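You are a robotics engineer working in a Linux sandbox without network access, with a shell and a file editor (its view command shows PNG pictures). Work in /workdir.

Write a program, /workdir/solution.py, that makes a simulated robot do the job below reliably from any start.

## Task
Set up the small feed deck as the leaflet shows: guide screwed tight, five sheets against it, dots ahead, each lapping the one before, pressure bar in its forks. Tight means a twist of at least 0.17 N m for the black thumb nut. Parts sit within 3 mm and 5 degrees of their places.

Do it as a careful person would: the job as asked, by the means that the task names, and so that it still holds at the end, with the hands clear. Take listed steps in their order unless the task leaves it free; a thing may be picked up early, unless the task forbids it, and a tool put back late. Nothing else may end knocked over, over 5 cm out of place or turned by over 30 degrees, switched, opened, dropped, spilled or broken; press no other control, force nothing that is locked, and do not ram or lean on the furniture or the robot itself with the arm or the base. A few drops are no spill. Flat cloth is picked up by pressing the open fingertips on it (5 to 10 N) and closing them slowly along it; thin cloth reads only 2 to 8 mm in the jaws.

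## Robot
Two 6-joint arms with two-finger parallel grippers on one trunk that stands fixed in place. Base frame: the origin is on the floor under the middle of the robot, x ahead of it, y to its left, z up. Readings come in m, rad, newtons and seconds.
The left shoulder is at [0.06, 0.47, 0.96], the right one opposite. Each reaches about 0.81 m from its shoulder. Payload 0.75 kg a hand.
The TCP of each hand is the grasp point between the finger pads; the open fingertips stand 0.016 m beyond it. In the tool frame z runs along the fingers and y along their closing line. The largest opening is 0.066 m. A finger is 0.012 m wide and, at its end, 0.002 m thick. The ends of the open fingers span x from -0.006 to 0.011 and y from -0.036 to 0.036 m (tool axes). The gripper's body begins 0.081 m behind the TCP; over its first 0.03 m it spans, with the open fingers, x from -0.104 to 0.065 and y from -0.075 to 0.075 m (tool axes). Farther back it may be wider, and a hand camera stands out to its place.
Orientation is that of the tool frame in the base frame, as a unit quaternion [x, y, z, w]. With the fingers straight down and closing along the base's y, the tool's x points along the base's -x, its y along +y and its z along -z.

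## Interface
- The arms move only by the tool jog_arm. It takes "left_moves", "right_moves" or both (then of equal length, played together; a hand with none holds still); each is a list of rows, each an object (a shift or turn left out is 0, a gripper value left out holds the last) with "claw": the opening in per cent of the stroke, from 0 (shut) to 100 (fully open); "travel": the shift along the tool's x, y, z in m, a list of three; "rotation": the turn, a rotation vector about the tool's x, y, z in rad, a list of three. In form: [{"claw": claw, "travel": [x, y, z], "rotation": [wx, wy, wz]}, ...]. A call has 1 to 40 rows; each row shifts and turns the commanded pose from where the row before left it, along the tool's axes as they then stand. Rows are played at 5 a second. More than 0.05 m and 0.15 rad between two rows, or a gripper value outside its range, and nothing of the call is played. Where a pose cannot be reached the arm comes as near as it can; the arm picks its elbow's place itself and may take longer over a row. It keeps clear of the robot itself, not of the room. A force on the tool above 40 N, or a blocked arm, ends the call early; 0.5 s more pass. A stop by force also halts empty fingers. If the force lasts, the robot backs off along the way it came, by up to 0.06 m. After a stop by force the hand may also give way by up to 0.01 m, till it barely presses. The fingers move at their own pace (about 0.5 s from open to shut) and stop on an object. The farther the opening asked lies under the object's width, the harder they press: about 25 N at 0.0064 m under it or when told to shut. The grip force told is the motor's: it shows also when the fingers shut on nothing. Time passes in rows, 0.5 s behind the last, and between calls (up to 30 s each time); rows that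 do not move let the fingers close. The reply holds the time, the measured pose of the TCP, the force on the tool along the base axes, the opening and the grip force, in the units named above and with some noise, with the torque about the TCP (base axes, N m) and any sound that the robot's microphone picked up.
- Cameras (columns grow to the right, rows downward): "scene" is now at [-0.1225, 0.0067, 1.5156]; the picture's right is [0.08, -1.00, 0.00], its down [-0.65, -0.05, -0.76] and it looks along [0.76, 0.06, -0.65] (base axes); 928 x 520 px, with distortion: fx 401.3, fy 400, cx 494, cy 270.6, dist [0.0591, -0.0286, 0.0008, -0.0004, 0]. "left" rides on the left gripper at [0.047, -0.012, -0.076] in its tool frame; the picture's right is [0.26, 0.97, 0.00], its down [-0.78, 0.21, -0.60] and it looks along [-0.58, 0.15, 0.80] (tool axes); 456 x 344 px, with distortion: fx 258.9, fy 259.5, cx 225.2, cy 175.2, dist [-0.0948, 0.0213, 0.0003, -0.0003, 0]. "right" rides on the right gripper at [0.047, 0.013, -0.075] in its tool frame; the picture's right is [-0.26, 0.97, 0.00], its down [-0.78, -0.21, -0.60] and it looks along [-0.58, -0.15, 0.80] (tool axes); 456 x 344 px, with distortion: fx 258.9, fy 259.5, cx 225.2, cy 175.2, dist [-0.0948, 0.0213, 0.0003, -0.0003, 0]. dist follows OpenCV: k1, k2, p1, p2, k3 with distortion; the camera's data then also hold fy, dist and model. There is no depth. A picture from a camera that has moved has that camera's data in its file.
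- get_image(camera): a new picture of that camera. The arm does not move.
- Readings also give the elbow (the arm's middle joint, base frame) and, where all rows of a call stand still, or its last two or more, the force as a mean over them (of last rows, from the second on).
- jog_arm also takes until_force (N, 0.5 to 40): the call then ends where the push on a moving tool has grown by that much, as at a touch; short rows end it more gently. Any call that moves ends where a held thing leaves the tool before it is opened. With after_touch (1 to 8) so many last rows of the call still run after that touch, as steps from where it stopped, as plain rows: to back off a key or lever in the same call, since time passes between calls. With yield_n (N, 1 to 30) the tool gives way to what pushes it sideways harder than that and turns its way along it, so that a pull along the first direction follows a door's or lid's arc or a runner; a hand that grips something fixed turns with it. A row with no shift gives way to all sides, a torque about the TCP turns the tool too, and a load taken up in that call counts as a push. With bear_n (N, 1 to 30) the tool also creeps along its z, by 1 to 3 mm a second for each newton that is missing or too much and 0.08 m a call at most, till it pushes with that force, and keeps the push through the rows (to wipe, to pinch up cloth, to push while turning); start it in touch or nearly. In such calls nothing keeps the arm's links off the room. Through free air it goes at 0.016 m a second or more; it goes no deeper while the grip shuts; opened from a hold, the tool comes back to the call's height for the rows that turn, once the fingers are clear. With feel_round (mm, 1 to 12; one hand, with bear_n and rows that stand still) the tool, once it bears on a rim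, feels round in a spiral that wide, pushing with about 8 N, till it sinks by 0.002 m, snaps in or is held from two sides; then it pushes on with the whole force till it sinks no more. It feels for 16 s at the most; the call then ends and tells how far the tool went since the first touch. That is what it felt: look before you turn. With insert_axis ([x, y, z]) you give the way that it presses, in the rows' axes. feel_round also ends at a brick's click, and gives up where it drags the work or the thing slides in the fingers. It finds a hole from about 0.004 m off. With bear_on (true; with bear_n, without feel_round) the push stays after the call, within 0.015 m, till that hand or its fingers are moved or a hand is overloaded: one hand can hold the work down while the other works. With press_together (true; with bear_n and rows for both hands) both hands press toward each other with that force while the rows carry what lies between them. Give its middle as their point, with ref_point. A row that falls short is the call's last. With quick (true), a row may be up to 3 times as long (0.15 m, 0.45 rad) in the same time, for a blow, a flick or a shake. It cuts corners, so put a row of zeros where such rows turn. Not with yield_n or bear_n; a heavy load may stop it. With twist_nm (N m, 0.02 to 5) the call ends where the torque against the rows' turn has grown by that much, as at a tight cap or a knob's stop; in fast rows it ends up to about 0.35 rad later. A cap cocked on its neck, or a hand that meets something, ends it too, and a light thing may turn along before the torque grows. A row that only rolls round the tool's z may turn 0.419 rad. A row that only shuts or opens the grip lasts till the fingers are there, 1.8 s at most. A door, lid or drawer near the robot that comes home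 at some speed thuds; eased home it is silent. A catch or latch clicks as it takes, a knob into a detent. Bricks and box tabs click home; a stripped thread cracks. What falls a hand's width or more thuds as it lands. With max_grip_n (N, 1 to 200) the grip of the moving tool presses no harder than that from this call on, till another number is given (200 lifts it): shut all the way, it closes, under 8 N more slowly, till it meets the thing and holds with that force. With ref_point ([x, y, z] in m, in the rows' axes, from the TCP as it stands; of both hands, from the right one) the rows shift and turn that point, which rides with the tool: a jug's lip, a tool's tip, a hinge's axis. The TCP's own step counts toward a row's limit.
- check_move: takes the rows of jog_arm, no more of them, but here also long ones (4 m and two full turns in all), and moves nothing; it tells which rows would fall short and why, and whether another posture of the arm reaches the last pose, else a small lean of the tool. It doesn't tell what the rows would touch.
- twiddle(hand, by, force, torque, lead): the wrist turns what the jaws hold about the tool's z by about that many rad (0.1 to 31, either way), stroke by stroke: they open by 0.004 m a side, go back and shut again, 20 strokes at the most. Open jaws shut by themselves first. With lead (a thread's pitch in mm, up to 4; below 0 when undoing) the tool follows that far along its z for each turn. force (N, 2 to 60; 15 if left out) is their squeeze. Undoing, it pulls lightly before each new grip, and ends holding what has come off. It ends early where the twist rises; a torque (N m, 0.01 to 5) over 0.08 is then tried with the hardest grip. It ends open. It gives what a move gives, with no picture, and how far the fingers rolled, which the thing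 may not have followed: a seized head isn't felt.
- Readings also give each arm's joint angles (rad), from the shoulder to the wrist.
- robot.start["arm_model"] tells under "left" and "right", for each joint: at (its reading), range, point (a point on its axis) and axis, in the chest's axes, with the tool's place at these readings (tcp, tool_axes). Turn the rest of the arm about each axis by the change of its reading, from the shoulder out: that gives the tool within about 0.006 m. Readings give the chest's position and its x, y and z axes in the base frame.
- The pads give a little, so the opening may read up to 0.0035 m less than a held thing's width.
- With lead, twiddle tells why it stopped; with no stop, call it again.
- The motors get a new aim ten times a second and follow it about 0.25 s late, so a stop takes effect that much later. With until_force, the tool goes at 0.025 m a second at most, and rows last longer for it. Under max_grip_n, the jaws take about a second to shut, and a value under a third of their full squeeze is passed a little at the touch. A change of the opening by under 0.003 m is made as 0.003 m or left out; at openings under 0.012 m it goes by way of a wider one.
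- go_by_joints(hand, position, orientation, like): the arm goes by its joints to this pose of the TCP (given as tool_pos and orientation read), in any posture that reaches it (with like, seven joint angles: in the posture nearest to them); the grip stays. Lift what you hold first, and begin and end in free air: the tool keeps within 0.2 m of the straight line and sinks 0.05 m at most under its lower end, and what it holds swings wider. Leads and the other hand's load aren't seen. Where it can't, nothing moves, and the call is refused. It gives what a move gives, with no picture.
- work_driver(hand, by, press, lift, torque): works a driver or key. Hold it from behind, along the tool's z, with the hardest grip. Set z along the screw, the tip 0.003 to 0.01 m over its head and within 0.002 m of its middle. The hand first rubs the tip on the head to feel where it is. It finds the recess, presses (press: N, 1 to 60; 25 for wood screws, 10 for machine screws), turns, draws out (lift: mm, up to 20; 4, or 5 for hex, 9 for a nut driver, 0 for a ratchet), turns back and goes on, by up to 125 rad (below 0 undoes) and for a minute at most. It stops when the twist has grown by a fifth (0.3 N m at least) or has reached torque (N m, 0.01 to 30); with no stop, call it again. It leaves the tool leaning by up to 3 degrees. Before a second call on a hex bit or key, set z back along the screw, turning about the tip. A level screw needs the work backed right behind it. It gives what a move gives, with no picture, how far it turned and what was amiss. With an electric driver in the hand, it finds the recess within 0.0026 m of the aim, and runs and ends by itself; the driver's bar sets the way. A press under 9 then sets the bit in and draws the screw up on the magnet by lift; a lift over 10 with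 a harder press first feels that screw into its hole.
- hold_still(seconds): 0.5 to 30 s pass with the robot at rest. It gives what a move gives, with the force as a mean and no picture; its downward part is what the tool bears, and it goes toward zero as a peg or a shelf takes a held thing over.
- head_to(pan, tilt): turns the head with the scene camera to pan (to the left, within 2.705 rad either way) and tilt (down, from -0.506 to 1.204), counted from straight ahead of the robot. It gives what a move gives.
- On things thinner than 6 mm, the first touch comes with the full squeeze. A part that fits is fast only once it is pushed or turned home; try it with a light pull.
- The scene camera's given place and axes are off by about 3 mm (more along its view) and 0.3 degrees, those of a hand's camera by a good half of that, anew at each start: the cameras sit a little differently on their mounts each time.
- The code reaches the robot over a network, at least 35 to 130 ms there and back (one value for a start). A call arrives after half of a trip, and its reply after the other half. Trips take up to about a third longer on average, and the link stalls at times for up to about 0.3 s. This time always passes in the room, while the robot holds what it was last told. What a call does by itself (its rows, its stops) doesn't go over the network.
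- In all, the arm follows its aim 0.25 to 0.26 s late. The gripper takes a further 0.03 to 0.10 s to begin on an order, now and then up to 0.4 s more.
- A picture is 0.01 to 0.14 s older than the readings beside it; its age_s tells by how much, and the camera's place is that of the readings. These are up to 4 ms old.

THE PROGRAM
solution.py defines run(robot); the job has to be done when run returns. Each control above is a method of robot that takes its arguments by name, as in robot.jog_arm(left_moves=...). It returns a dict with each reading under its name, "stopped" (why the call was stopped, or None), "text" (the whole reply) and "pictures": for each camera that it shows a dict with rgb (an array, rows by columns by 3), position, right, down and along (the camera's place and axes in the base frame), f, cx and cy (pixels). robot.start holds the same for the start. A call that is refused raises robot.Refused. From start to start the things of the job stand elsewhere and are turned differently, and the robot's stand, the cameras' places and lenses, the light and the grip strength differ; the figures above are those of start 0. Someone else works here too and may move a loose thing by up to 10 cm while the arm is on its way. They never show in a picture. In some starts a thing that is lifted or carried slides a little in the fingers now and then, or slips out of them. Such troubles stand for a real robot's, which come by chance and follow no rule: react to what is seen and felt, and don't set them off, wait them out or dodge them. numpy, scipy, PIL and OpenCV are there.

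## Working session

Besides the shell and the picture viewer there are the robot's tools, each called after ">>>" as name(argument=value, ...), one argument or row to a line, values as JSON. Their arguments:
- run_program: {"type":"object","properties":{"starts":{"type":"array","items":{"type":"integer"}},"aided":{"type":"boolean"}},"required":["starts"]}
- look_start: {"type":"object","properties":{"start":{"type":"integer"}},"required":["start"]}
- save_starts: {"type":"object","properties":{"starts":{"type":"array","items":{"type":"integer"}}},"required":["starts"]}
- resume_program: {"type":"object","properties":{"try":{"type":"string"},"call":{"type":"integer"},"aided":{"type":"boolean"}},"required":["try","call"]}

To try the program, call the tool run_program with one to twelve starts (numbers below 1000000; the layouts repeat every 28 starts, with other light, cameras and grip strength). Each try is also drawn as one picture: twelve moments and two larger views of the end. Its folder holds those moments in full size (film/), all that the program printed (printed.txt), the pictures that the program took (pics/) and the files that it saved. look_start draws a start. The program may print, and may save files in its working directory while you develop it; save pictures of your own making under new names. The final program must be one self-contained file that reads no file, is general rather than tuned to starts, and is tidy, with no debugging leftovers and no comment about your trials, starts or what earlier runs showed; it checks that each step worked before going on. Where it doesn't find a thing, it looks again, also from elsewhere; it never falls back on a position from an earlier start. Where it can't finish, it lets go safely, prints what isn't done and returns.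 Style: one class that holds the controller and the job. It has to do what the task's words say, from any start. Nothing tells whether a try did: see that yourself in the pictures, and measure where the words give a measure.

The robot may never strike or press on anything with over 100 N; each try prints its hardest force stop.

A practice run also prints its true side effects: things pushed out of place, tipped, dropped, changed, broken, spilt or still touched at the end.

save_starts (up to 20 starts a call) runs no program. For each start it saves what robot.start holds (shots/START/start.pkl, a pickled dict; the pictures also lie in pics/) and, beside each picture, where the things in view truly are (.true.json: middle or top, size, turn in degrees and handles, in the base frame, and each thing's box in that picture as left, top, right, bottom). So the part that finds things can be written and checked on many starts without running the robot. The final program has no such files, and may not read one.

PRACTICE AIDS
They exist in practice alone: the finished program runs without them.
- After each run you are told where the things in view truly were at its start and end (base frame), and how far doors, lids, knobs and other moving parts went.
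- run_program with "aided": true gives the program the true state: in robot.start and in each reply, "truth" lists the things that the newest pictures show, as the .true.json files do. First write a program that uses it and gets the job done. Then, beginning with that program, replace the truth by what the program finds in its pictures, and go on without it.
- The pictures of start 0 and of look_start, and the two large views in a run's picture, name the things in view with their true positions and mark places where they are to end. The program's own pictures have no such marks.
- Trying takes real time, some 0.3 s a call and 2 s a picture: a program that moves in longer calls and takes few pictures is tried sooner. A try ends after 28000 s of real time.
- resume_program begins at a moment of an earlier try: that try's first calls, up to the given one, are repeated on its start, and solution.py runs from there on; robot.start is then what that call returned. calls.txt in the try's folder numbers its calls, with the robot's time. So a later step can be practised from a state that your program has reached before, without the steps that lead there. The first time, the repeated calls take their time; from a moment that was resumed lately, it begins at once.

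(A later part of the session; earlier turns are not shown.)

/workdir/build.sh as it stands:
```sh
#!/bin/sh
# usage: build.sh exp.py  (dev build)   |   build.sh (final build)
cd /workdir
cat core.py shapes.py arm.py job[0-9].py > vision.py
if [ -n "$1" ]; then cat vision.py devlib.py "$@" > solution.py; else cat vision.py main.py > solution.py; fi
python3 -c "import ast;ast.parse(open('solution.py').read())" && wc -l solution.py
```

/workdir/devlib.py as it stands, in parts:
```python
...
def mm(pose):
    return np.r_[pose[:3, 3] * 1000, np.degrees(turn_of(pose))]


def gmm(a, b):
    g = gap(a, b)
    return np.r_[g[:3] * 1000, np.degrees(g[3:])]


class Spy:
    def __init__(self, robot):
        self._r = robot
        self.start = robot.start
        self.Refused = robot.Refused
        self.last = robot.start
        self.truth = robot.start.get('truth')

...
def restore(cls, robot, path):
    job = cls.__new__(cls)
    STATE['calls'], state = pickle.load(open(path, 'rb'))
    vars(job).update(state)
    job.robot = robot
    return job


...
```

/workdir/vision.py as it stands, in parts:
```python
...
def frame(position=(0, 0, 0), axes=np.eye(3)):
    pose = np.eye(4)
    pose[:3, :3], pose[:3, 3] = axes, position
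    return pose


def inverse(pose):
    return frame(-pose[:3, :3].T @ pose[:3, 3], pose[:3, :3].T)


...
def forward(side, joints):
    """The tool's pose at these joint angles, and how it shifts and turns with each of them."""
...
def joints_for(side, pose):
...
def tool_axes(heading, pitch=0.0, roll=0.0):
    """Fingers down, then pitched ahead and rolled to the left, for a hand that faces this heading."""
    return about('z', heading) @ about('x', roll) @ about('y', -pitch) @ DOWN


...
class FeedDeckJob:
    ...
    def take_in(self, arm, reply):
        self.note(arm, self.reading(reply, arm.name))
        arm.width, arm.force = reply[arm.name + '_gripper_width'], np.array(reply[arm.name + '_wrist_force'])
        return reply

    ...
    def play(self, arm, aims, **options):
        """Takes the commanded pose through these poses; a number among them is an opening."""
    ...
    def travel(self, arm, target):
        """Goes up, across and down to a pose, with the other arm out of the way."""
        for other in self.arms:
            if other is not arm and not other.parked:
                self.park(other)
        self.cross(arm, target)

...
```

>>> resume_program(
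  try="runs/007_start10",
  call=29,
  aided=true,
)

```text
start 10: the program ran to its end; ended at 132 s after 103 calls; force stops 0; side effects: none; picture: runs/008_start10/film.png
truly, at the start (base frame, m): small feed deck middle [0.377, -0.1, 0.774], turned -90.0 degrees; aluminium guide middle [0.372, -0.295, 0.746], turned -90.0 degrees; small tag sheet middle [0.312, 0.09, 0.746], turned 2.0 degrees; small tag sheet middle [0.312, 0.174, 0.746], turned -1.0 degrees; small tag sheet middle [0.312, 0.258, 0.746], turned 1.0 degrees; small tag sheet middle [0.492, 0.148, 0.746], turned -2.0 degrees; small tag sheet middle [0.492, 0.232, 0.746], turned 1.0 degrees; pressure bar middle [0.402, -0.449, 0.758], turned 0.0 degrees; black thumb nut middle [0.233, -0.258, 0.743], turned 98.0 degrees; black thumb nut middle [0.512, -0.304, 0.743], turned -109.0 degrees; feed deck board middle [0.482, -0.1, 0.742], turned -90.0 degrees
truly, at the end (base frame, m): small feed deck middle [0.377, -0.1, 0.774], turned -90.0 degrees; aluminium guide middle [0.372, -0.295, 0.746], turned -90.0 degrees; small tag sheet middle [0.312, 0.09, 0.746], turned 2.0 degrees; small tag sheet middle [0.312, 0.174, 0.746], turned -1.0 degrees; small tag sheet middle [0.312, 0.258, 0.746], turned 1.0 degrees; small tag sheet middle [0.492, 0.148, 0.746], turned -2.0 degrees; small tag sheet middle [0.492, 0.232, 0.746], turned 1.0 degrees; pressure bar middle [0.402, -0.449, 0.758], turned 0.0 degrees; black thumb nut middle [0.233, -0.258, 0.743], turned 98.0 degrees; feed deck board middle [0.482, -0.1, 0.742], turned -90.0 degrees; feed deck leaflet middle [0.658, -0.1, 0.869], turned -90.0 degrees
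  1.4 -0.5]
     5.5 [-3.9 12.2 18.9 -7.5  0.7  1.2]
     2.8 [-3.8 12.3 12.9 -6.8  5.6  0.9]
     1.4 [-3.3 12.1 12.1 -9.  -1.9  4.6]
     0.0 [-3.3 11.9 12.  -8.8 -1.7  4.4]
     5.5 [-3.6 11.8 11.  -6.7 -2.7  2.4]
    11.0 [-3.5 12.6 12.4 -8.2  1.6  3.1]
    16.5 [ -3.4  11.4  21.7 -15.1  -5.4  11.2]
     0.0 [-4.4 11.  18.  -7.  -3.2  4.8]
joint 3
     6.6 [-3.8 11.5 14.5 -1.6  1.2  4.3]
     7.3 [-3.7 11.3 14.  -1.1  1.9  3.7]
     7.9 [-4.2 10.9 13.8  0.6  0.2  2.2]
     8.6 [-3.8 10.3 13.5 -2.9  0.9  7. ]
     8.6 [-3.9 10.5 12.8 -2.4  1.4  6.4]
     6.6 [-4.   9.5 14.5 -5.6 -1.8  9.5]
     5.5 [-3.8  9.7 13.7 -5.1 -1.2  9.2]
     4.4 [-3.6  9.9 12.1 -2.1  2.9  7.9]
     3.3 [-3.4 10.2 10.1 -0.8  4.4  6.6]
     2.2 [-4.   9.7 10.8  0.9  1.9  3.1]
     1.1 [-4.1  8.8 12.5 -2.2 -1.3  6.3]
     0.6 [-4.2  8.9 11.8 -1.7 -0.8  5.6]
     0.0 [-4.2  8.3 11.7 -1.  -0.2  4.9]
     2.2 [-4.4  8.1 11.5 -0.7  0.1  4.3]
     4.4 [-4.3  8.2 11.  -0.3  0.5  4. ]
     6.6 [-4.4  8.1 10.3  0.4  1.2  3.1]
     0.0 [-4.3  8.3  9.5  0.2  2.   5. ]
joint 4
     9.0 [-3.9  8.6  9.7 -4.7 10.3  3.8]
     9.9 [-4.1  8.5  9.5 -4.3 10.5  3.2]
    10.8 [-4.3  8.4  9.2 -4.  10.8  2.6]
    11.7 [-4.2  8.4  8.8 -3.7 11.2  2.3]
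    11.7 [-4.3  8.6  8.1 -3.2 11.6  1.6]
     9.0 [-4.5  8.5  7.9 -2.8 11.9  1. ]
     7.5 [-3.6  8.3  8.1 -6.7 11.6  5. ]
     6.0 [-4.8  8.2  6.8 -0.5 11.1 -1.1]
     4.5 [-4.1  8.4  6.5 -5.7  5.9  2.3]
     3.0 [ -3.1   8.2   7.2 -11.2   5.9  11.7]
     1.5 [-4.   7.9  6.9 -6.9  6.6  7.2]
     0.8 [-4.2  7.8  6.7 -6.5  6.8  6.6]
     0.0 [-3.9  7.8  6.6 -7.6  8.9  7.3]
     3.0 [-4.4  7.5  6.  -4.   5.4  2.5]
     6.0 [-4.5  7.1  6.9 -7.5 10.6  4.3]
     9.0 [-4.3  7.1  6.5 -7.2 11.1  4. ]
     0.0 [-3.8  7.5  5.5 -8.1 13.5  4.6]
joint 5
    27.0 [-3.7  7.1  6.9 -7.4  6.9 24.6]
    29.7 [-3.5  7.4  6.1 -7.   7.6 24.3]
    32.4 [-4.   7.5  5.3  1.4  8.1 21.5]
    35.1 [-4.7  7.   6.   2.6  5.8 20.2]
    35.1 [-4.5  6.9  5.8  2.2  6.5 22.6]
    27.0 [-3.7  7.1  5.4 -2.6  8.2 26.8]
    22.5 [-4.   7.   5.2 -2.3  8.4 26.2]
    18.0 [-4.2  7.1  3.5  0.8  7.6 21.5]
    13.5 [-3.7  6.9  3.8 -2.5  6.2 20.4]
     9.0 [-4.2  7.   3.2 -1.5  5.4 14.7]
     4.5 [-4.4  6.6  4.  -1.7  5.  14.8]
     2.2 [-3.5  6.9  3.3 -4.6  6.5  5.2]
     0.0 [-3.5  6.9  3.3 -4.6  6.5  5.2]
     9.0 [-4.3  6.1  4.8 -7.4  3.2  7.3]
    18.0 [-4.1  6.2  4.6 -5.   3.5 22.6]
    27.0 [-4.4  5.9  4.7 -4.7  3.5 22. ]
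     0.0 [-4.2  5.5  6.  -7.5  1.1 10. ]
calls 132 pictures 0 cpu 0 t 132
```

```bash
cd /workdir && head -56 runs/008_start10/printed.txt; head -12 runs/008_start10/calls.txt | cut -c1-250; tail -3 runs/008_start10/calls.txt | cut -c1-300
```

```text
joint 0
    10.5 [ 6.   4.3 -4.8 -4.9  1.8  3.5]
    11.5 [ 6.6  4.4 -4.1 -5.9  1.4  5.1]
    12.6 [ 7.4  4.5  1.7 -9.   0.6  7.3]
    13.7 [ 7.5  4.4  2.3 -9.5  0.2  7.9]
    13.7 [  7.6   4.2   3.  -10.   -0.2   8.6]
    10.5 [ 6.9  4.3  3.  -6.2 -0.   4.9]
     8.8 [  7.9   4.4   3.9 -11.1  -1.1  10.1]
     7.0 [ 6.6  4.2  4.2 -5.9 -3.   5.2]
     5.2 [ 5.2  4.3  4.5 -5.6 -3.8  3.7]
     3.5 [ 2.1  3.6  8.  -4.  -5.  -0.1]
     1.8 [-2.7  4.   8.8 -4.1 -6.  -4.4]
     0.9 [-2.8  3.8  9.2 -4.2 -6.2 -4.4]
     0.0 [-2.5  4.6  9.1 -4.1 -1.5 -0.5]
     3.5 [-2.5  3.1 10.7 -1.6  0.9 -3.1]
     7.0 [-2.5  3.4  9.3 -3.8  0.9 -3.3]
    10.5 [ 1.3  3.7 10.3 -8.3 -1.4  2.6]
     0.0 [  1.1   3.7   9.2 -12.7  -0.2  11.5]
joint 1
    27.0 [  1.   20.4   9.5 -13.5  -1.2  11.1]
    29.7 [-0.5 21.7  9.1 -8.4 -4.3  4.3]
    32.4 [  0.5  25.1   9.7 -10.7  -4.2  11.6]
    35.1 [ -0.1  26.9  10.  -10.1  -1.7  10.8]
    35.1 [ -0.3  27.2   9.9 -10.2  -1.9  10.7]
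    27.0 [-1.1 27.4  8.   4.3  5.5 -2.9]
    22.5 [-0.4 27.3  7.4 -2.6  4.6  1. ]
    18.0 [-0.6 27.6  6.7 -2.6 -1.3  1.9]
    13.5 [-0.1 27.5  6.8 -3.8  0.8  2.9]
     9.0 [  0.   27.2   6.4 -12.6   3.5   7. ]
     4.5 [-0.4 23.5  6.4 -8.2 -3.   5.8]
     2.2 [-2.3 22.6  7.  -2.5 -4.8 -0.3]
     0.0 [-2.2 21.3  6.8 -1.   2.6 -3.1]
     9.0 [-3.5 22.   4.  -1.  -4.9 -5.2]
    18.0 [-3.4 21.1  5.1 -0.8  0.5  0.2]
    27.0 [-3.9 20.6  6.8 -1.7 -0.7  0.8]
     0.0 [-3.3 16.4  6.1 -2.1  2.8 -0.1]
joint 2
    16.5 [-3.3 14.8 15.  -6.1  1.1  5. ]
    18.1 [-3.  14.1 17.7 -5.3  1.9  4.7]
    19.8 [-3.  14.3 21.1 -4.1 -0.9  2.7]
    21.4 [-3.5 14.4 25.4 -7.1 -5.2  4.2]
    21.4 [-3.4 14.  26.1 -7.4 -5.4  4.6]
    16.5 [-2.9 11.9 29.7 -9.4 -6.2  9. ]
    13.7 [-3.1 13.  23.1 -1.6  0.6 -1.5]
    11.0 [-3.4 12.2 20.9 -2.1  0.9  0.2]
     8.2 [-3.5 12.4 20.2 -1.7  1.4 -0.5]
     5.5 [-3.9 12.2 18.9 -7.5  0.7  1.2]
     2.8 [-3.8 12.3 12.9 -6.8  5.6  0.9]
     1.4 [-3.3 12.1 12.1 -9.  -1.9  4.6]
     0.0 [-3.3 11.9 12.  -8.8 -1.7  4.4]
     5.5 [-3.6 11.8 11.  -6.7 -2.7  2.4]
    11.0 [-3.5 12.6 12.4 -8.2  1.6  3.1]
    16.5 [ -3.4  11.4  21.7 -15.1  -5.4  11.2]
     0.0 [-4.4 11.  18.  -7.  -3.2  4.8]
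joint 3
     6.6 [-3.8 11.5 14.5 -1.6  1.2  4.3]
1 3.0 s jog_arm
2 6.6 s jog_arm
3 7.8 s head_to
4 7.9 s get_image
5 16.1 s jog_arm
6 17.1 s hold_still
7 17.2 s get_image
8 19.2 s jog_arm
9 20.3 s hold_still
10 20.4 s get_image
11 23.2 s jog_arm
12 24.3 s hold_still
130 130.6 s jog_arm
131 131.4 s jog_arm
132 132.2 s jog_arm
```

```bash
cd /workdir && cat > e2.py <<'EOF'


def dev_run(robot):
    job = restore(FeedDeckJob, robot, '/workdir/runs/007_start10/ck_cal.pkl')
    arm = job.arms[1]
    target = job.deck @ frame([-0.05, 0.05, 0.1], tool_axes(0.5, 0.2))
    job.travel(arm, target)
    p0 = arm.read
    q0 = joints_for(1, arm.read)
    def show(tag, r):
        job.take_in(arm, r)
        print('%-12s' % tag, gmm(p0, arm.read), np.round((joints_for(1, arm.read) - q0) * 1000, 1), np.round((np.delete(r['right_joint angles'], 2) - q0) * 1000), r['right_wrist_force'])
    for i in range(3):
        r = robot.hold_still(seconds=2); show('hold', r)
    print(r['text'])
    for i in range(3):
        r = robot.jog_arm(right_moves=[{'travel': [0, 0, 0]}]); show('zero', r)
    for i in range(6):
        r = robot.jog_arm(right_moves=[{'travel': [0, 0.00001 * (-1) ** i, 0]}]); show('tiny', r)
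    print(r['text'])
    for i in range(12):
        r = robot.jog_arm(right_moves=[{'travel': [0, 0.0005, 0]}]); show('y .5', r)
    for i in range(10):
        r = robot.jog_arm(right_moves=[{'travel': [0, 0, 0.001]}]); show('z 1', r)
    for i in range(3):
        r = robot.hold_still(seconds=2); show('hold', r)
    for i in range(8):
        r = robot.jog_arm(right_moves=[{'travel': [0, 0, -0.002]}]); show('z -2', r)
    for i in range(3):
        r = robot.hold_still(seconds=4); show('hold', r)
    print(robot.check_move(right_moves=[{'travel': [0, 0, -0.002]}, {'travel': [-0.3, 0, 0]}]))
EOF
./build.sh e2.py
```

```text
908 solution.py
```

>>> resume_program(
  try="runs/007_start10",
  call=29,
  aided=true,
)

```text
start 10: the program crashed; ended at 111 s after 50 calls; force stops 0; side effects: none; picture: runs/009_start10/film.png
truly, at the start (base frame, m): small feed deck middle [0.377, -0.1, 0.774], turned -90.0 degrees; aluminium guide middle [0.372, -0.295, 0.746], turned -90.0 degrees; small tag sheet middle [0.312, 0.09, 0.746], turned 2.0 degrees; small tag sheet middle [0.312, 0.174, 0.746], turned -1.0 degrees; small tag sheet middle [0.312, 0.258, 0.746], turned 1.0 degrees; small tag sheet middle [0.492, 0.148, 0.746], turned -2.0 degrees; small tag sheet middle [0.492, 0.232, 0.746], turned 1.0 degrees; pressure bar middle [0.402, -0.449, 0.758], turned 0.0 degrees; black thumb nut middle [0.233, -0.258, 0.743], turned 98.0 degrees; black thumb nut middle [0.512, -0.304, 0.743], turned -109.0 degrees; feed deck board middle [0.482, -0.1, 0.742], turned -90.0 degrees
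truly, at the end (base frame, m): small feed deck middle [0.377, -0.1, 0.774], turned -90.0 degrees; aluminium guide middle [0.372, -0.295, 0.746], turned -90.0 degrees; small tag sheet middle [0.312, 0.09, 0.746], turned 2.0 degrees; small tag sheet middle [0.312, 0.174, 0.746], turned -1.0 degrees; small tag sheet middle [0.312, 0.258, 0.746], turned 1.0 degrees; small tag sheet middle [0.492, 0.148, 0.746], turned -2.0 degrees; small tag sheet middle [0.492, 0.232, 0.746], turned 1.0 degrees; pressure bar middle [0.402, -0.449, 0.758], turned 0.0 degrees; black thumb nut middle [0.233, -0.258, 0.743], turned 98.0 degrees; feed deck board middle [0.482, -0.1, 0.742], turned -90.0 degrees; feed deck leaflet middle [0.658, -0.1, 0.869], turned -90.0 degrees
t hand would fall short': 'row 2 (row 2: joint 2 at its end (1 is at the shoulder); short by 0.15 m and 0.0 rad; no clear posture reaches the last pose from here)', 'truth': [{'name': 'small feed deck', 'centre': [0.377, -0.1, 0.774], 'size': [0.26, 0.29, 0.076], 'yaw': -90.0, 'tilt': 0, 'foot_top_z': [0.736, 0.812]}, {'name': 'aluminium guide', 'centre': [0.372, -0.295, 0.746], 'size': [0.055, 0.22, 0.021], 'yaw': -90.0, 'tilt': 0, 'foot_top_z': [0.736, 0.757]}, {'name': 'small tag sheet', 'centre': [0.312, 0.09, 0.746], 'size': [0.16, 0.054, 0.003], 'yaw': 2.0, 'tilt': 0, 'foot_top_z': [0.745, 0.748]}, {'name': 'small tag sheet', 'centre': [0.312, 0.174, 0.746], 'size': [0.16, 0.054, 0.003], 'yaw': -1.0, 'tilt': 0, 'foot_top_z': [0.745, 0.748]}, {'name': 'small tag sheet', 'centre': [0.312, 0.258, 0.746], 'size': [0.16, 0.054, 0.003], 'yaw': 1.0, 'tilt': 0, 'foot_top_z': [0.745, 0.748]}, {'name': 'small tag sheet', 'centre': [0.492, 0.148, 0.746], 'size': [0.16, 0.054, 0.003], 'yaw': -2.0, 'tilt': 0, 'foot_top_z':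 [0.745, 0.748]}, {'name': 'small tag sheet', 'centre': [0.492, 0.232, 0.746], 'size': [0.16, 0.054, 0.003], 'yaw': 1.0, 'tilt': 0, 'foot_top_z': [0.745, 0.748]}, {'name': 'pressure bar', 'centre': [0.402, -0.449, 0.758], 'size': [0.244, 0.044, 0.044], 'yaw': 0.0, 'tilt': 3, 'foot_top_z': [0.735, 0.781]}, {'name': 'black thumb nut', 'centre': [0.233, -0.258, 0.743], 'size': [0.025, 0.025, 0.014], 'yaw': 98.0, 'tilt': 0, 'foot_top_z': [0.736, 0.75]}, {'name': 'black thumb nut', 'centre': [0.512, -0.304, 0.743], 'size': [0.025, 0.025, 0.014], 'yaw': -109.0, 'tilt': 0, 'foot_top_z': [0.736, 0.75]}, {'name': 'feed deck board', 'centre': [0.482, -0.1, 0.742], 'size': [0.8, 0.56, 0.024], 'yaw': -90.0, 'tilt': 0, 'foot_top_z': [0.73, 0.754]}, {'name': 'feed deck leaflet', 'centre': [0.658, -0.1, 0.869], 'size': [0.42, 0.193, 0.265], 'yaw': -90.0, 'tilt': 0, 'foot_top_z': [0.736, 1.001]}], 'pictures': {}}
Traceback (most recent call last):
  File "solution.py", line 877, in run
    print('calls %d pictures %d cpu %.0f t %.0f' % (STATE['calls'], len(LOG), time.process_time() - t0, spy.last['time_s']))
                                                                                                        ~~~~~~~~^^^^^^^^^^
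KeyError: 'time_s'
```

```bash
cd /workdir && cat runs/009_start10/printed.txt | cut -c1-900
```

```text
hold         [-0.2 -0.1 -1.1  0.   0.   0. ] [ 0.3  1.4  1.8 -0.3 -3.1  0.6] [ 0.  5. -1. -1. -3.  0.] [-0.7, -0.6, 2.5]
hold         [-0.2 -0.3 -1.4  0.   0.   0. ] [ 0.   1.4  2.9 -0.3 -4.3  0.5] [ 0.  5. -1. -1. -3.  0.] [-0.7, -1.7, 1.7]
hold         [-0.1  -0.5  -1.9  -0.03  0.11  0.  ] [-1.   2.6  2.4  1.7 -3.8 -1.7] [ 0.  5. -1. -1. -3.  0.] [-0.8, -1.5, 1.3]
time_s: 57.9
left_tool_pos: [0.2931, 0.5167, 1.0718]
left_orientation: [0.001, 1.0, -0.024, -0.015]
left_wrist_force: [-0.6, -1.7, -0.5]
left_mean force: [-1.11, -0.9, -0.71]
left_wrist_torque: [0.05, 0.02, 0.06]
left_gripper_width: 0.066
left_gripper_force: 0.1
left_joint angles: [-0.23, -0.375, 0.0, 1.911, 0.04, 1.646, -0.23]
left_elbow: [0.007, 0.458, 1.2609]
right_tool_pos: [0.3283, -0.0552, 0.8288]
right_orientation: [-0.233, 0.969, 0.027, 0.074]
right_wrist_force: [-0.8, -1.5, 1.3]
right_mean force: [-0.63, -1.09, 1.67]
right_wrist_torque: [-0.07, -0.03, 0.09]
right_gripper_width: 0.066
right_gripper_force: 0.1
right_joint angles: [1.025, 0.559, 0.0, 1.56, -0.089, 0.881, 0.604]
right_elbow: [0.1691, -0.291, 1.1829]
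chest position: [0.0001, 0.0001, 0.9601]
chest axes: [[1.0, 0.0, 0.0], [0.0, 1.0, 0.0], [0.0, 0.0, 1.0]]
head pan, tilt: [-0.002, 0.949]
zero         [-0.1  -0.5  -2.   -0.14  0.08 -0.01] [-0.4  3.6  1.  -0.1 -1.8 -0.1] [ 0.  6. -1. -1. -3.  0.] [-1.0, -0.5, 1.7]
zero         [-0.1  -0.6  -2.1  -0.14  0.08 -0.01] [-0.5  3.5  1.5 -0.1 -2.2 -0.2] [ 0.  6. -1. -1. -3.  0.] [-0.6, 0.1, 1.1]
zero         [-0.1  -0.6  -2.1  -0.14  0.08 -0.01] [-0.5  3.5  1.5 -0.1 -2.2 -0.2] [ 0.  6. -1. -1. -3.  0.] [0.5, -0.5, 1.2]
tiny         [-0.1  -0.7  -2.2  -0.14  0.08 -0.01] [-0.6  3.4  2.1 -0.1 -2.7 -0.3] [ 0.  6. -1. -1. -3.  0.] [-1.0, -0.4, 1.2]
tiny         [-0.1  -0.7  -2.3  -0.14  0.08 -0.01] [-0.6  3.6  2.1 -0.1 -2.9 -0.2] [ 0.  6. -1. -1. -3.  0.] [-0.4, -1.4, 0.3]
tiny         [-0.1  -0.7  -2.4  -0.14  0.08 -0.01] [-0.6  3.8  2.2 -0.1 -3.2 -0.2] [ 0.  6. -1. -1. -3.  0.] [-1.0, 0.1, 0.9]
tiny         [-0.1  -0.8  -2.4  -0.13  0.1  -0.14] [-0.7  3.6  2.5 -0.3 -3.1  2.2] [ 0.  6. -1. -1. -3.  0.] [-0.1, 0.1, 1.9]
tiny         [-0.1  -0.8  -2.5  -0.24  0.07 -0.15] [-0.1  4.6  1.1 -2.1 -1.1  3.8] [ 0.  6.  1.  1. -3.  2.] [-1.0, -1.0, 2.0]
tiny         [-0.1  -0.9  -2.5  -0.24  0.07 -0.15] [-0.2  4.3  1.5 -2.1 -1.3  3.7] [ 0.  6.  1.  1. -3.  2.] [-0.8, -0.8, 1.0]
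time_s: 65.0
left_tool_pos: [0.2932, 0.5168, 1.0719]
left_orientation: [0.001, 1.0, -0.024, -0.014]
left_wrist_force: [-1.0, -1.3, 1.1]
left_mean force: [-0.31, -0.88, -0.56]
left_wrist_torque: [0.01, 0.02, 0.05]
left_gripper_width: 0.066
left_gripper_force: 0.0
left_joint angles: [-0.23, -0.374, 0.0, 1.909, 0.04, 1.646, -0.23]
left_elbow: [0.007, 0.458, 1.2609]
right_tool_pos: [0.3283, -0.0556, 0.8282]
right_orientation: [-0.232, 0.97, 0.025, 0.074]
right_wrist_force: [-0.8, -0.8, 1.0]
right_mean force: [-0.42, -0.58, 1.42]
right_wrist_torque: [-0.04, 0.03, 0.09]
right_gripper_width: 0.066
right_gripper_force: 0.0
right_joint angles: [1.025, 0.56, 0.0, 1.562, -0.087, 0.881, 0.606]
right_elbow: [0.1689, -0.2909, 1.182]
right joints allow a turn about the tool's z of: [2.443, -3.665]
chest position: [0.0001, 0.0001, 0.9601]
chest axes: [[1.0, 0.0, 0.0], [0.0, 1.0, 0.0], [0.0, 0.0, 1.0]]
head pan, tilt: [-0.002, 0.949]
y .5         [-0.2  -1.1  -2.7  -0.24  0.07 -0.15] [-0.2  4.   2.8 -2.1 -2.3  3.8] [ 0.  6.  1.  1. -3.  2.] [2.0, 3.3, 0.2]
y .5         [-0.3  -1.2  -2.8  -0.24  0.07 -0.15] [-0.1  3.8  3.6 -2.2 -2.9  3.9] [ 0.  6.  1.  1. -3.  2.] [1.3, 2.4, 0.7]
y .5         [-0.3  -1.3  -2.9  -0.24  0.07 -0.15] [-0.2  3.8  4.1 -2.2 -3.3  3.9] [ 0.  6.  1.  1. -3.  2.] [1.4, 2.2, 0.2]
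y .5         [-0.3  -1.5  -3.   -0.24  0.07 -0.15] [-0.5  3.4  5.1 -2.2 -4.   3.7] [-2.  6.  3.  1. -3.  2.] [2.1, 2.4, 0.4]
y .5         [-0.5  -1.7  -3.1  -0.27  0.18 -0.15] [-0.9  3.5  5.1 -0.2 -2.8  2. ] [-2.  6.  3.  1. -3.  2.] [0.1, 0.4, 0.7]
y .5         [-0.5  -1.7  -3.1  -0.27  0.18 -0.15] [-0.9  3.5  5.1 -0.2 -2.8  2. ] [ 0.  6.  3.  1. -3.  2.] [0.4, 0.0, 0.0]
y .5         [-0.6  -1.9  -3.2  -0.4   0.27 -0.27] [-0.9  4.5  3.3 -0.1  0.8  3.8] [ 0.  6.  3.  1. -1.  3.] [-0.8, -2.0, -1.0]
y .5         [-0.7  -1.9  -3.2  -0.39  0.27 -0.38] [-0.7  4.4  3.5 -0.4  0.7  6.1] [ 0.  6.  3.  1. -1.  5.] [1.6, 0.7, 1.2]
y .5         [-0.7  -1.9  -3.2  -0.38  0.27 -0.49] [-0.6  4.4  3.5 -0.6  0.8  8.3] [ 0.  6.  3.  1. -1.  7.] [-0.2, -2.0, 0.1]
y .5         [-0.8  -1.9  -3.2  -0.38  0.27 -0.49] [-0.4  4.3  3.8 -0.6  0.7  8.5] [ 0.  6.  3.  1. -1.  7.] [-0.1, -1.4, 0.0]
y .5         [-1.2  -1.9  -3.3  -0.41  0.39 -0.48] [-0.3  4.6  3.5  1.3  2.1  7.4] [0. 6. 3. 1. 1. 7.] [-1.9, -3.2, -0.1]
y .5         [-1.9  -1.7  -3.3  -0.41  0.39 -0.48] [1.2 4.  4.5 1.  1.8 9.1] [1. 6. 1. 1. 3. 9.] [-2.0, -3.0, -0.1]
z 1          [-1.9  -1.6  -3.2  -0.41  0.39 -0.48] [1.3 4.1 3.9 1.  2.2 9.2] [1. 6. 1. 1. 3. 9.] [-1.2, -3.6, 1.0]
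z 1          [-1.8  -1.4  -3.2  -0.41  0.39 -0.48] [1.4 4.7 2.8 1.  2.7 9.2] [1. 6. 1. 1. 3. 9.] [-1.8, -3.2, 0.3]
z 1          [-1.6  -1.4  -4.2  -0.41  0.39 -0.48] [1.  6.8 3.  1.  0.5 9. ] [ 1. 10. -1.  1.  1.  9.] [-2.9, -5.9, 1.6]
z 1          [-1.7  -1.   -5.3  -0.41  0.39 -0.48] [ 1.6  9.5  2.2  0.7 -1.5 10. ] [ 1. 11. -1.  1.  1. 10.] [-2.5, -5.9, 1.2]
z 1          [-1.7  -0.6  -6.6  -0.41  0.39 -0.48] [ 2.1 12.8  1.4  0.5 -3.9 10.7] [ 1. 15. -1.  1. -3. 10.] [-3.1, -5.9, 1.4]
z 1          [-1.5  -0.1  -6.6  -0.27  0.3  -0.48] [ 2.3 12.8  1.6  0.2 -6.9 11.2] [ 1. 15. -1.  1. -6. 10.] [-2.7, -2.9, 0.8]
z 1          [-0.8   0.5  -7.2  -0.11  0.11 -0.48] [  2.3  14.3   1.9  -2.1 -12.7  12.8] [  1.  17.  -2.   1. -11.  10.] [-0.7, -2.7, 0.9]
z 1          [-1.4   0.3  -9.5  -0.27  0.3  -0.48] [  2.5  19.1   1.5  -0.3 -13.   12.2] [  1.  22.  -2.   1. -11.  10.] [-3.1, -5.5, 2.4]
z 1          [ -1.4    0.2  -10.    -0.41   0.39  -0.51] [ 2.4 21.3 -0.9 -0.  -9.9 12.2] [  1.  24.  -2.   1. -11.  10.] [-3.2, -5.0, 1.0]
z 1          [ -1.     0.7  -11.1   -0.3    0.41  -0.48] [  1.6  24.2  -1.8   1.7 -13.6  10.2] [  1.  25.  -2.  -1. -15.  10.] [-2.5, -4.3, 1.7]
hold         [ -0.8    1.1  -11.1   -0.27   0.3   -0.48] [  2.3  24.8  -2.7  -0.4 -14.6  12.1] [  3.  27.  -4.  -1. -15.  10.] [-2.2, -3.5, 1.5]
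hold         [ -1.3    1.3  -11.2   -0.27   0.3   -0.48] [  3.5  24.7  -2.2  -0.6 -14.9  13.4] [  3.  27.  -4.  -1. -15.  10.] [-2.0, -2.5, 1.1]
hold         [ -1.2    1.5  -11.2   -0.27   0.3   -0.48] [  3.5  25.3  -3.3  -0.6 -14.4  13.4] [  3.  27.  -6.  -1. -15.  10.] [-2.3, -4.1, 1.6]
z -2         [ -1.2    1.5  -11.2   -0.27   0.3   -0.48] [  3.5  25.3  -3.3  -0.6 -14.4  13.4] [  3.  27.  -6.  -1. -15.  10.] [-1.0, -0.9, 1.0]
z -2         [ -1.6    0.9  -11.3   -0.42   0.38  -0.37] [  3.5  24.9  -2.4  -0.2 -12.1  11.2] [  3.  27.  -6.  -1. -11.  10.] [1.2, 0.2, -1.0]
z -2         [ -1.9   -0.2  -11.4   -0.69   0.56  -0.52] [ 2.9 25.  -2.8  0.2 -6.1 12.4] [ 3. 27. -6. -1. -4. 10.] [1.6, 0.7, -1.8]
z -2         [ -2.2   -0.5  -11.3   -0.91   0.51  -0.54] [ 4.3 25.2 -3.7 -3.3 -2.3 15.8] [ 3. 27. -6. -1. -3. 12.] [1.0, 0.5, -2.4]
z -2         [ -2.8   -1.6  -11.6   -1.22   0.79  -0.44] [ 3.5 25.8 -4.3 -0.6  4.6 11.2] [ 3. 27. -6. -1.  4. 12.] [1.1, 0.3, -2.1]
z -2         [ -3.    -1.6  -10.6   -1.22   0.79  -0.44] [ 3.9 23.7 -4.4 -0.5  6.8 11.4] [ 3. 25. -6. -1.  6. 12.] [2.2, 4.0, -3.2]
z -2         [-3.   -1.7  -8.6  -1.18  0.68 -0.55] [ 4.4 19.2 -3.8 -2.4  9.5 14.7] [ 3. 22. -6. -1.  8. 12.] [2.6, 5.1, -3.4]
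z -2         [-3.1  -2.2  -6.6  -1.18  0.68 -0.55] [ 4.  14.3 -2.7 -2.1 13.2 13.9] [ 3. 17. -6. -1. 15. 12.] [2.9, 4.1, -2.8]
hold         [-3.2  -1.8  -5.5  -1.18  0.68 -0.55] [ 4.7 13.2 -5.  -2.  16.6 14.2] [ 5. 15. -6. -1. 15. 12.] [2.4, 4.0, -3.3]
hold         [-3.6  -1.7  -4.9  -1.07  0.7  -0.54] [ 4.9 11.  -3.3 -0.3 15.7 13.5] [ 5. 13. -4. -1. 15. 12.] [2.8, 3.9, -2.4]
hold         [-3.7  -1.5  -4.   -0.94  0.62 -0.54] [ 5.3  8.3 -1.6 -0.5 13.9 14. ] [ 5. 11. -4.  1. 15. 12.] [1.7, 3.1, -2.3]
{'stopped': None, 'text': 'right hand would fall short: row 2 (row 2: joint 2 at its end (1 is at the shoulder); short by 0.15 m and 0.0 rad; no clear posture reaches the last pose from here)', 'right hand would fall short': 'row 2 (row 2: joint 2 at its end (1 is at the shoulder); short by 0.15 m and 0.0 rad; no clear posture reaches the last pose from here)', 'truth': [{'name': 'small feed deck', 'centre': [0.377, -0.1, 0.774], 'size': [0.26, 0.29, 0.076], 'yaw': -90.0, 'tilt': 0, 'foot_top_z': [0.736, 0.812]}, {'name': 'aluminium guide', 'centre': [0.372, -0.295, 0.746], 'size': [0.055, 0.22, 0.021], 'yaw': -90.0, 'tilt': 0, 'foot_top_z': [0.736, 0.757]}, {'name': 'small tag sheet', 'centre': [0.312, 0.09, 0.746], 'size': [0.16, 0.054, 0.003], 'yaw': 2.0, 'tilt': 0, 'foot_top_z': [0.745, 0.748]}, {'name': 'small tag sheet', 'centre': [0.312, 0.174, 0.746], 'size': [0.16, 0.054, 0.003]
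Traceback (most recent call last):
  File "solution.py", line 877, in run
    print('calls %d pictures %d cpu %.0f t %.0f' % (STATE['calls'], len(LOG), time.process_time() - t0, spy.last['time_s']))
                                                                                                        ~~~~~~~~^^^^^^^^^^
KeyError: 'time_s'
```

```bash
cd /workdir && sed -i "s/            else:\n                self.last = r/XX/" devlib.py && python3 - <<'EOF'
s=open('/workdir/devlib.py').read()
s=s.replace("            else:\n                self.last = r","            elif 'time_s' in r:\n                self.last = r")
open('/workdir/devlib.py','w').write(s)
EOF
cat > e2.py <<'EOF'


def dev_run(robot):
    job = restore(FeedDeckJob, robot, '/workdir/runs/007_start10/ck_cal.pkl')
    arm = job.arms[1]
    target = job.deck @ frame([-0.05, 0.05, 0.1], tool_axes(0.5, 0.5))
    job.travel(arm, target)
    p0 = arm.read
    q0 = joints_for(1, arm.read)
    print(q0)
    def show(tag, r):
        job.take_in(arm, r)
        J = forward(1, joints_for(1, arm.read))[1]
        tau = J.T @ np.r_[r['right_wrist_force'], r['right_wrist_torque']]
        print('%-6s' % tag, np.round(mm(inverse(p0) @ arm.read), 1), np.round((joints_for(1, arm.read) - q0) * 1000), np.round((np.delete(r['right_joint angles'], 2) - q0) * 1000), tau)
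    for i in range(10):
        r = robot.jog_arm(right_moves=[{'rotation': [0, 0.003, 0]}]); show('ry', r)
    for i in range(10):
        r = robot.jog_arm(right_moves=[{'rotation': [0.003, 0, 0]}]); show('rx', r)
    q = joints_for(1, arm.read)
    arm.aim = arm.read
    for k in (1, 2, 3, 4, 3.5, 3, 2.5, 2, 1):
        r = job.play(arm, [forward(1, q + [0, k * 0.008, 0, 0, 0, 0])[0]]); show('j1 %.1f' % k, r)
EOF
./build.sh e2.py
```

```text
900 solution.py
```

>>> resume_program(
  try="runs/007_start10",
  call=29,
)

```text
start 10: the program ran to its end; ended at 74 s after 30 calls; force stops 0; side effects: none; picture: runs/010_start10/film.png
truly, at the start (base frame, m): small feed deck middle [0.377, -0.1, 0.774], turned -90.0 degrees; aluminium guide middle [0.372, -0.295, 0.746], turned -90.0 degrees; small tag sheet middle [0.312, 0.09, 0.746], turned 2.0 degrees; small tag sheet middle [0.312, 0.174, 0.746], turned -1.0 degrees; small tag sheet middle [0.312, 0.258, 0.746], turned 1.0 degrees; small tag sheet middle [0.492, 0.148, 0.746], turned -2.0 degrees; small tag sheet middle [0.492, 0.232, 0.746], turned 1.0 degrees; pressure bar middle [0.402, -0.449, 0.758], turned 0.0 degrees; black thumb nut middle [0.233, -0.258, 0.743], turned 98.0 degrees; black thumb nut middle [0.512, -0.304, 0.743], turned -109.0 degrees; feed deck board middle [0.482, -0.1, 0.742], turned -90.0 degrees
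truly, at the end (base frame, m): small feed deck middle [0.377, -0.1, 0.774], turned -90.0 degrees; aluminium guide middle [0.372, -0.295, 0.746], turned -90.0 degrees; small tag sheet middle [0.312, 0.09, 0.746], turned 2.0 degrees; small tag sheet middle [0.312, 0.174, 0.746], turned -1.0 degrees; small tag sheet middle [0.312, 0.258, 0.746], turned 1.0 degrees; small tag sheet middle [0.492, 0.148, 0.746], turned -2.0 degrees; small tag sheet middle [0.492, 0.232, 0.746], turned 1.0 degrees; pressure bar middle [0.402, -0.449, 0.758], turned 0.0 degrees; black thumb nut middle [0.233, -0.258, 0.743], turned 98.0 degrees; feed deck board middle [0.482, -0.1, 0.742], turned -90.0 degrees; feed deck leaflet middle [0.658, -0.1, 0.869], turned -90.0 degrees
7.  15. -51.] [-10.   2.  -0.  52.  16. -55.] [-0.19  0.08  0.07  0.01  0.    0.05]
rx     [ 5.4 -5.   1.   0.6  2.3  0.2] [ -9.   1.  -3.  59.  28. -55.] [-10.   2.  -5.  59.  28. -56.] [0.01 0.5  1.82 0.22 0.82 0.01]
rx     [ 4.3 -5.5  0.4  0.8  2.1  0. ] [ -9.   0.  -4.  51.  32. -52.] [-10.   4.  -9.  54.  33. -56.] [-0.61  0.11  1.53  0.07  0.88  0.02]
rx     [ 4.2 -5.5  0.4  0.8  2.1  0. ] [ -9.   0.  -5.  52.  32. -53.] [-10.   4.  -9.  54.  33. -55.] [-0.22  0.16  1.6   0.14  0.81 -0.01]
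rx     [ 4.1 -5.4  0.3  0.8  2.1  0. ] [ -9.   0.  -5.  52.  33. -53.] [-10.   4.  -9.  54.  33. -55.] [-0.76 -0.01  1.46  0.05  0.86  0.02]
rx     [ 3.3 -5.9  0.7  1.1  2.  -0.1] [ -9.   2.  -7.  44.  35. -49.] [-10.   4.  -9.  45.  33. -51.] [-0.56  0.35  1.22  0.    0.64 -0.05]
rx     [ 2.3 -6.6  0.4  1.6  2.2  0.1] [ -9.   5. -16.  46.  50. -48.] [-10.   6. -17.  45.  47. -49.] [-0.35  0.31  1.88  0.02  1.   -0.09]
rx     [ 2.3 -6.5  0.4  1.5  2.1  0.1] [-10.   4. -15.  47.  47. -48.] [-10.   6. -17.  45.  47. -49.] [ 0.12 -0.25  1.01  0.05  0.63 -0.08]
rx     [ 1.5 -7.2  0.3  1.8  1.9  0.3] [ -8.   5. -16.  33.  50. -33.] [ -8.   6. -17.  35.  49. -37.] [-0.55 -0.2   0.79 -0.02  0.53 -0.01]
j1 1.0 [ 3.8 -7.5  1.9  2.1  2.   0.1] [ -6.   8. -13.  29.  52. -29.] [ -6.  11. -17.  33.  54. -34.] [-0.81 -0.4   0.86 -0.06  0.66 -0.01]
j1 2.0 [ 7.  -7.3  4.3  2.2  2.8 -0.1] [ -6.  16. -16.  43.  57. -43.] [ -6.  18. -17.  45.  56. -46.] [-0.2  -0.48  0.63  0.02  0.55  0.  ]
j1 3.0 [10.2 -9.   8.4  2.8  3.3 -0.2] [ -6.  27. -18.  40.  61. -40.] [ -6.  28. -19.  42.  60. -44.] [-0.48 -0.36  1.28  0.06  0.82 -0.01]
j1 4.0 [10.2 -8.1 11.   2.6  3.1 -0.2] [ -6.  34. -19.  35.  52. -35.] [ -6.  35. -21.  35.  51. -34.] [-0.38 -1.08 -0.08 -0.12  0.36 -0.03]
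j1 3.5 [10.6 -8.5 11.   2.6  3.1 -0.1] [ -6.  33. -17.  33.  51. -31.] [ -6.  35. -21.  35.  53. -34.] [-0.59 -0.3   0.85 -0.1   0.61 -0.05]
j1 3.0 [11.  -8.7 10.9  2.9  3.3  0.1] [ -5.  34. -20.  35.  57. -28.] [ -6.  35. -23.  38.  60. -34.] [-0.36  0.74  2.01  0.23  0.93  0.03]
j1 2.5 [10.3 -8.3 10.6  2.8  3.2 -0.1] [ -5.  34. -21.  34.  58. -32.] [ -6.  35. -24.  38.  60. -37.] [-0.71  0.22  0.73 -0.01  0.48  0.04]
j1 2.0 [10.1 -8.2 10.6  2.8  3.2 -0.1] [ -5.  35. -22.  34.  59. -32.] [ -6.  35. -24.  38.  60. -37.] [0.04 0.31 0.58 0.15 0.25 0.05]
j1 1.0 [ 9.8 -7.4 10.4  2.6  3.1 -0.3] [ -5.  34. -22.  37.  54. -38.] [ -6.  35. -24.  40.  54. -41.] [ 0.48  0.98 -0.06  0.09 -0.3   0.01]
calls 59 pictures 0 cpu 0 t 74
```

```bash
cd /workdir && cat runs/010_start10/printed.txt | cut -c1-200 | head -14
```

```text
[ 1.1   0.47  1.8  -0.53  0.55  1.05]
ry     [ 0.3  0.   0.9 -0.2 -0.1  0.1] [-1.  1.  3. -0. -7.  1.] [-1.  2.  2. -2. -7.  1.] [ 0.28 -1.3  -1.16 -0.12 -0.31 -0.04]
ry     [ 2.5 -0.4  1.  -0.1  0.5 -0.1] [ -1.   1.   4.  12.  -2. -11.] [ -1.   2.   2.  14.  -1. -15.] [ 0.41 -0.08  0.12  0.11 -0.04  0.02]
ry     [ 1.8 -1.3  1.2 -0.1  0.5  0. ] [ -4.   1.   4.  13.  -3. -12.] [ -4.   2.   2.  14.  -1. -16.] [ 0.81 -0.26 -0.68  0.07 -0.41  0.01]
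ry     [ 1.9 -1.4  1.3 -0.1  0.5  0. ] [ -4.   1.   4.  12.  -3. -12.] [ -4.   2.   2.  14.  -1. -16.] [ 0.56 -0.26 -0.75  0.06 -0.42  0.05]
ry     [ 4.4 -3.3  1.4  0.1  1.4 -0.1] [ -7.   0.   4.  36.   8. -37.] [ -6.   2.   2.  36.   9. -39.] [0.01 0.08 0.26 0.07 0.11 0.04]
ry     [ 4.4 -3.4  1.4  0.1  1.4 -0.1] [ -7.   0.   5.  36.   8. -37.] [ -6.   2.   2.  36.   9. -39.] [ 0.04 -0.23  0.2   0.03  0.12 -0.  ]
ry     [ 4.4 -3.4  1.4  0.1  1.4 -0.1] [ -7.   0.   5.  36.   8. -37.] [ -6.   2.   2.  36.   9. -39.] [0.22 0.17 0.46 0.12 0.12 0.02]
ry     [ 5.3 -3.3  1.4  0.3  1.6 -0.1] [ -6.   1.   3.  41.  14. -41.] [ -6.   2.   2.  43.  12. -44.] [0.05 0.22 0.88 0.13 0.36 0.04]
ry     [ 5.1 -3.4  1.3  0.3  1.6 -0.1] [ -6.   1.   2.  41.  14. -41.] [ -6.   2.   2.  43.  12. -44.] [ 0.16  0.11  0.61  0.1   0.23 -0.  ]
ry     [ 6.1 -4.4  1.6  0.3  1.9 -0.2] [ -8.   1.   5.  47.  15. -49.] [ -8.   2.  -0.  52.  16. -55.] [0.12 0.38 0.98 0.16 0.37 0.03]
rx     [ 6.  -4.4  1.7  0.3  1.9 -0.2] [ -8.   1.   4.  47.  15. -50.] [ -8.   2.  -0.  52.  16. -55.] [-0.29  0.03  0.53  0.    0.29  0.02]
rx     [ 5.8 -4.6  1.7  0.3  1.9 -0.2] [ -9.   1.   4.  47.  15. -51.] [-10.   2.  -0.  52.  16. -55.] [-0.19  0.08  0.07  0.01  0.    0.05]
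rx     [ 5.4 -5.   1.   0.6  2.3  0.2] [ -9.   1.  -3.  59.  28. -55.] [-10.   2.  -5.  59.  28. -56.] [0.01 0.5  1.82 0.22 0.82 0.01]
```

```bash
cd /workdir && cat > e2.py <<'EOF'


def dev_run(robot):
    job = restore(FeedDeckJob, robot, '/workdir/runs/007_start10/ck_cal.pkl')
    arm = job.arms[1]
    target = job.deck @ frame([-0.05, 0.05, 0.1], tool_axes(0.5, 0.1))
    job.travel(arm, target)
    p0 = arm.read
    q0 = joints_for(1, arm.read)
    print(q0)
    def show(tag, r):
        job.take_in(arm, r)
        J = forward(1, joints_for(1, arm.read))[1]
        tau = J.T @ np.r_[r['right_wrist_force'], r['right_wrist_torque']]
        print('%-3s' % tag, np.round(mm(inverse(p0) @ arm.read), 1), r['right_orientation'], np.round((np.delete(r['right_joint angles'], 2) - q0) * 1000), tau[3:])
    for i in range(24):
        r = robot.jog_arm(right_moves=[{'rotation': [0, 0, 0.004]}]); show('rz', r)
    for i in range(6):
        r = robot.jog_arm(right_moves=[{'rotation': [0, 0, 0.000001]}]); show('rz0', r)
EOF
./build.sh e2.py
```

```text
896 solution.py
```

>>> resume_program(
  try="runs/007_start10",
  call=29,
)

```text
start 10: the program ran to its end; ended at 74 s after 31 calls; force stops 0; side effects: none; picture: runs/011_start10/film.png
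truly, at the start (base frame, m): small feed deck middle [0.377, -0.1, 0.774], turned -90.0 degrees; aluminium guide middle [0.372, -0.295, 0.746], turned -90.0 degrees; small tag sheet middle [0.312, 0.09, 0.746], turned 2.0 degrees; small tag sheet middle [0.312, 0.174, 0.746], turned -1.0 degrees; small tag sheet middle [0.312, 0.258, 0.746], turned 1.0 degrees; small tag sheet middle [0.492, 0.148, 0.746], turned -2.0 degrees; small tag sheet middle [0.492, 0.232, 0.746], turned 1.0 degrees; pressure bar middle [0.402, -0.449, 0.758], turned 0.0 degrees; black thumb nut middle [0.233, -0.258, 0.743], turned 98.0 degrees; black thumb nut middle [0.512, -0.304, 0.743], turned -109.0 degrees; feed deck board middle [0.482, -0.1, 0.742], turned -90.0 degrees
truly, at the end (base frame, m): small feed deck middle [0.377, -0.1, 0.774], turned -90.0 degrees; aluminium guide middle [0.372, -0.295, 0.746], turned -90.0 degrees; small tag sheet middle [0.312, 0.09, 0.746], turned 2.0 degrees; small tag sheet middle [0.312, 0.174, 0.746], turned -1.0 degrees; small tag sheet middle [0.312, 0.258, 0.746], turned 1.0 degrees; small tag sheet middle [0.492, 0.148, 0.746], turned -2.0 degrees; small tag sheet middle [0.492, 0.232, 0.746], turned 1.0 degrees; pressure bar middle [0.402, -0.449, 0.758], turned 0.0 degrees; black thumb nut middle [0.233, -0.258, 0.743], turned 98.0 degrees; black thumb nut middle [0.512, -0.304, 0.743], turned -109.0 degrees; feed deck board middle [0.482, -0.1, 0.742], turned -90.0 degrees; feed deck leaflet middle [0.658, -0.1, 0.869], turned -90.0 degrees
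-0.1 -0.   1.6] [-0.22, 0.975, 0.014, 0.022] [-2.  3.  0.  2. -4. 24.] [-0.07 -0.08 -0.11]
rz  [ 1.4 -2.5  3.7 -0.1  0.2  2. ] [-0.217, 0.976, 0.014, 0.02] [ -4.   3.  11.   5. -11.  26.] [-0.06 -0.93 -0.08]
rz  [ 1.5 -2.6  3.9 -0.1  0.2  2. ] [-0.217, 0.976, 0.014, 0.02] [ -6.   3.  11.   7. -13.  26.] [-0.08 -0.88 -0.09]
rz  [ 1.6 -2.7  3.9 -0.2  0.3  2.7] [-0.211, 0.977, 0.015, 0.019] [ -6.   3.  13.   7. -13.  37.] [ 0.06 -0.45 -0.1 ]
rz  [ 1.5 -2.8  3.8 -0.2  0.1  2.6] [-0.212, 0.977, 0.015, 0.02] [ -6.   3.  13.   7. -13.  37.] [ 0.05 -0.52 -0.04]
rz  [ 1.5 -2.8  3.8 -0.2  0.1  2.6] [-0.212, 0.977, 0.015, 0.02] [ -6.   3.  13.   5. -13.  37.] [ 0.08 -0.39 -0.05]
rz  [ 1.4 -2.8  3.8 -0.2  0.1  3.3] [-0.206, 0.978, 0.015, 0.02] [ -6.   3.  13.   5. -13.  47.] [ 0.05  0.24 -0.07]
rz  [ 1.4 -2.8  3.7 -0.2  0.1  3.3] [-0.206, 0.978, 0.015, 0.02] [ -6.   3.  11.   5. -13.  49.] [ 0.01 -0.16 -0.03]
rz  [ 1.9 -4.   3.4  0.2  0.5  3.9] [-0.201, 0.979, 0.011, 0.018] [-6.  3. 11.  2. -4. 59.] [ 0.12  0.63 -0.02]
rz  [ 1.8 -3.9  3.3  0.2  0.4  4. ] [-0.2, 0.98, 0.011, 0.019] [-6.  3. 11.  2. -4. 61.] [-0.06  0.41 -0.03]
rz  [ 1.7 -3.9  3.2  0.1  0.3  4.1] [-0.199, 0.98, 0.012, 0.019] [-6.  3. 11.  2. -4. 66.] [ 0.12  0.56 -0.05]
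rz  [ 1.5 -3.8  3.1  0.1  0.3  4.5] [-0.196, 0.98, 0.012, 0.019] [-6.  3. 11.  2. -4. 70.] [ 0.07  0.41 -0.05]
rz  [ 1.5 -3.8  3.   0.1  0.3  4.6] [-0.195, 0.981, 0.012, 0.019] [-6.  3.  9.  2. -4. 75.] [-0.11  0.41 -0.04]
rz  [ 1.4 -3.8  2.9  0.2  0.3  4.9] [-0.192, 0.981, 0.012, 0.019] [-6.  3.  9.  2. -4. 79.] [ 0.05  0.25 -0.03]
rz  [ 1.3 -3.7  2.7  0.2  0.3  5.2] [-0.19, 0.982, 0.012, 0.019] [-6.  3.  9.  2. -4. 82.] [-0.02  0.59 -0.05]
rz  [ 1.2 -3.7  2.6  0.2  0.3  5.5] [-0.187, 0.982, 0.012, 0.019] [-6.  3.  9.  2. -4. 87.] [ 0.03  0.36 -0.08]
rz0 [ 1.2 -3.7  2.6  0.2  0.3  5.5] [-0.187, 0.982, 0.012, 0.019] [-6.  3.  9.  2. -4. 87.] [ 0.04  0.34 -0.05]
rz0 [ 1.1 -3.6  2.5  0.2  0.3  5.5] [-0.187, 0.982, 0.012, 0.019] [-6.  3.  9.  2. -4. 87.] [-0.05  0.25 -0.05]
rz0 [ 1.  -3.5  2.4  0.1  0.2  5.4] [-0.188, 0.982, 0.013, 0.02] [-6.  3.  7.  2. -4. 87.] [ 0.03  0.48 -0.12]
rz0 [ 0.9 -3.5  2.3  0.1  0.2  5.4] [-0.188, 0.982, 0.013, 0.02] [-6.  3.  7.  2. -4. 87.] [ 0.05  0.65 -0.02]
rz0 [ 0.8 -3.5  2.2  0.1  0.2  5.4] [-0.188, 0.982, 0.013, 0.02] [-6.  3.  7.  2. -4. 87.] [ 0.05  0.42 -0.06]
rz0 [ 0.7 -3.4  2.2  0.1  0.2  5.4] [-0.188, 0.982, 0.013, 0.02] [-6.  3.  7.  2. -4. 87.] [ 0.05  0.52 -0.06]
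calls 60 pictures 0 cpu 0 t 74
```

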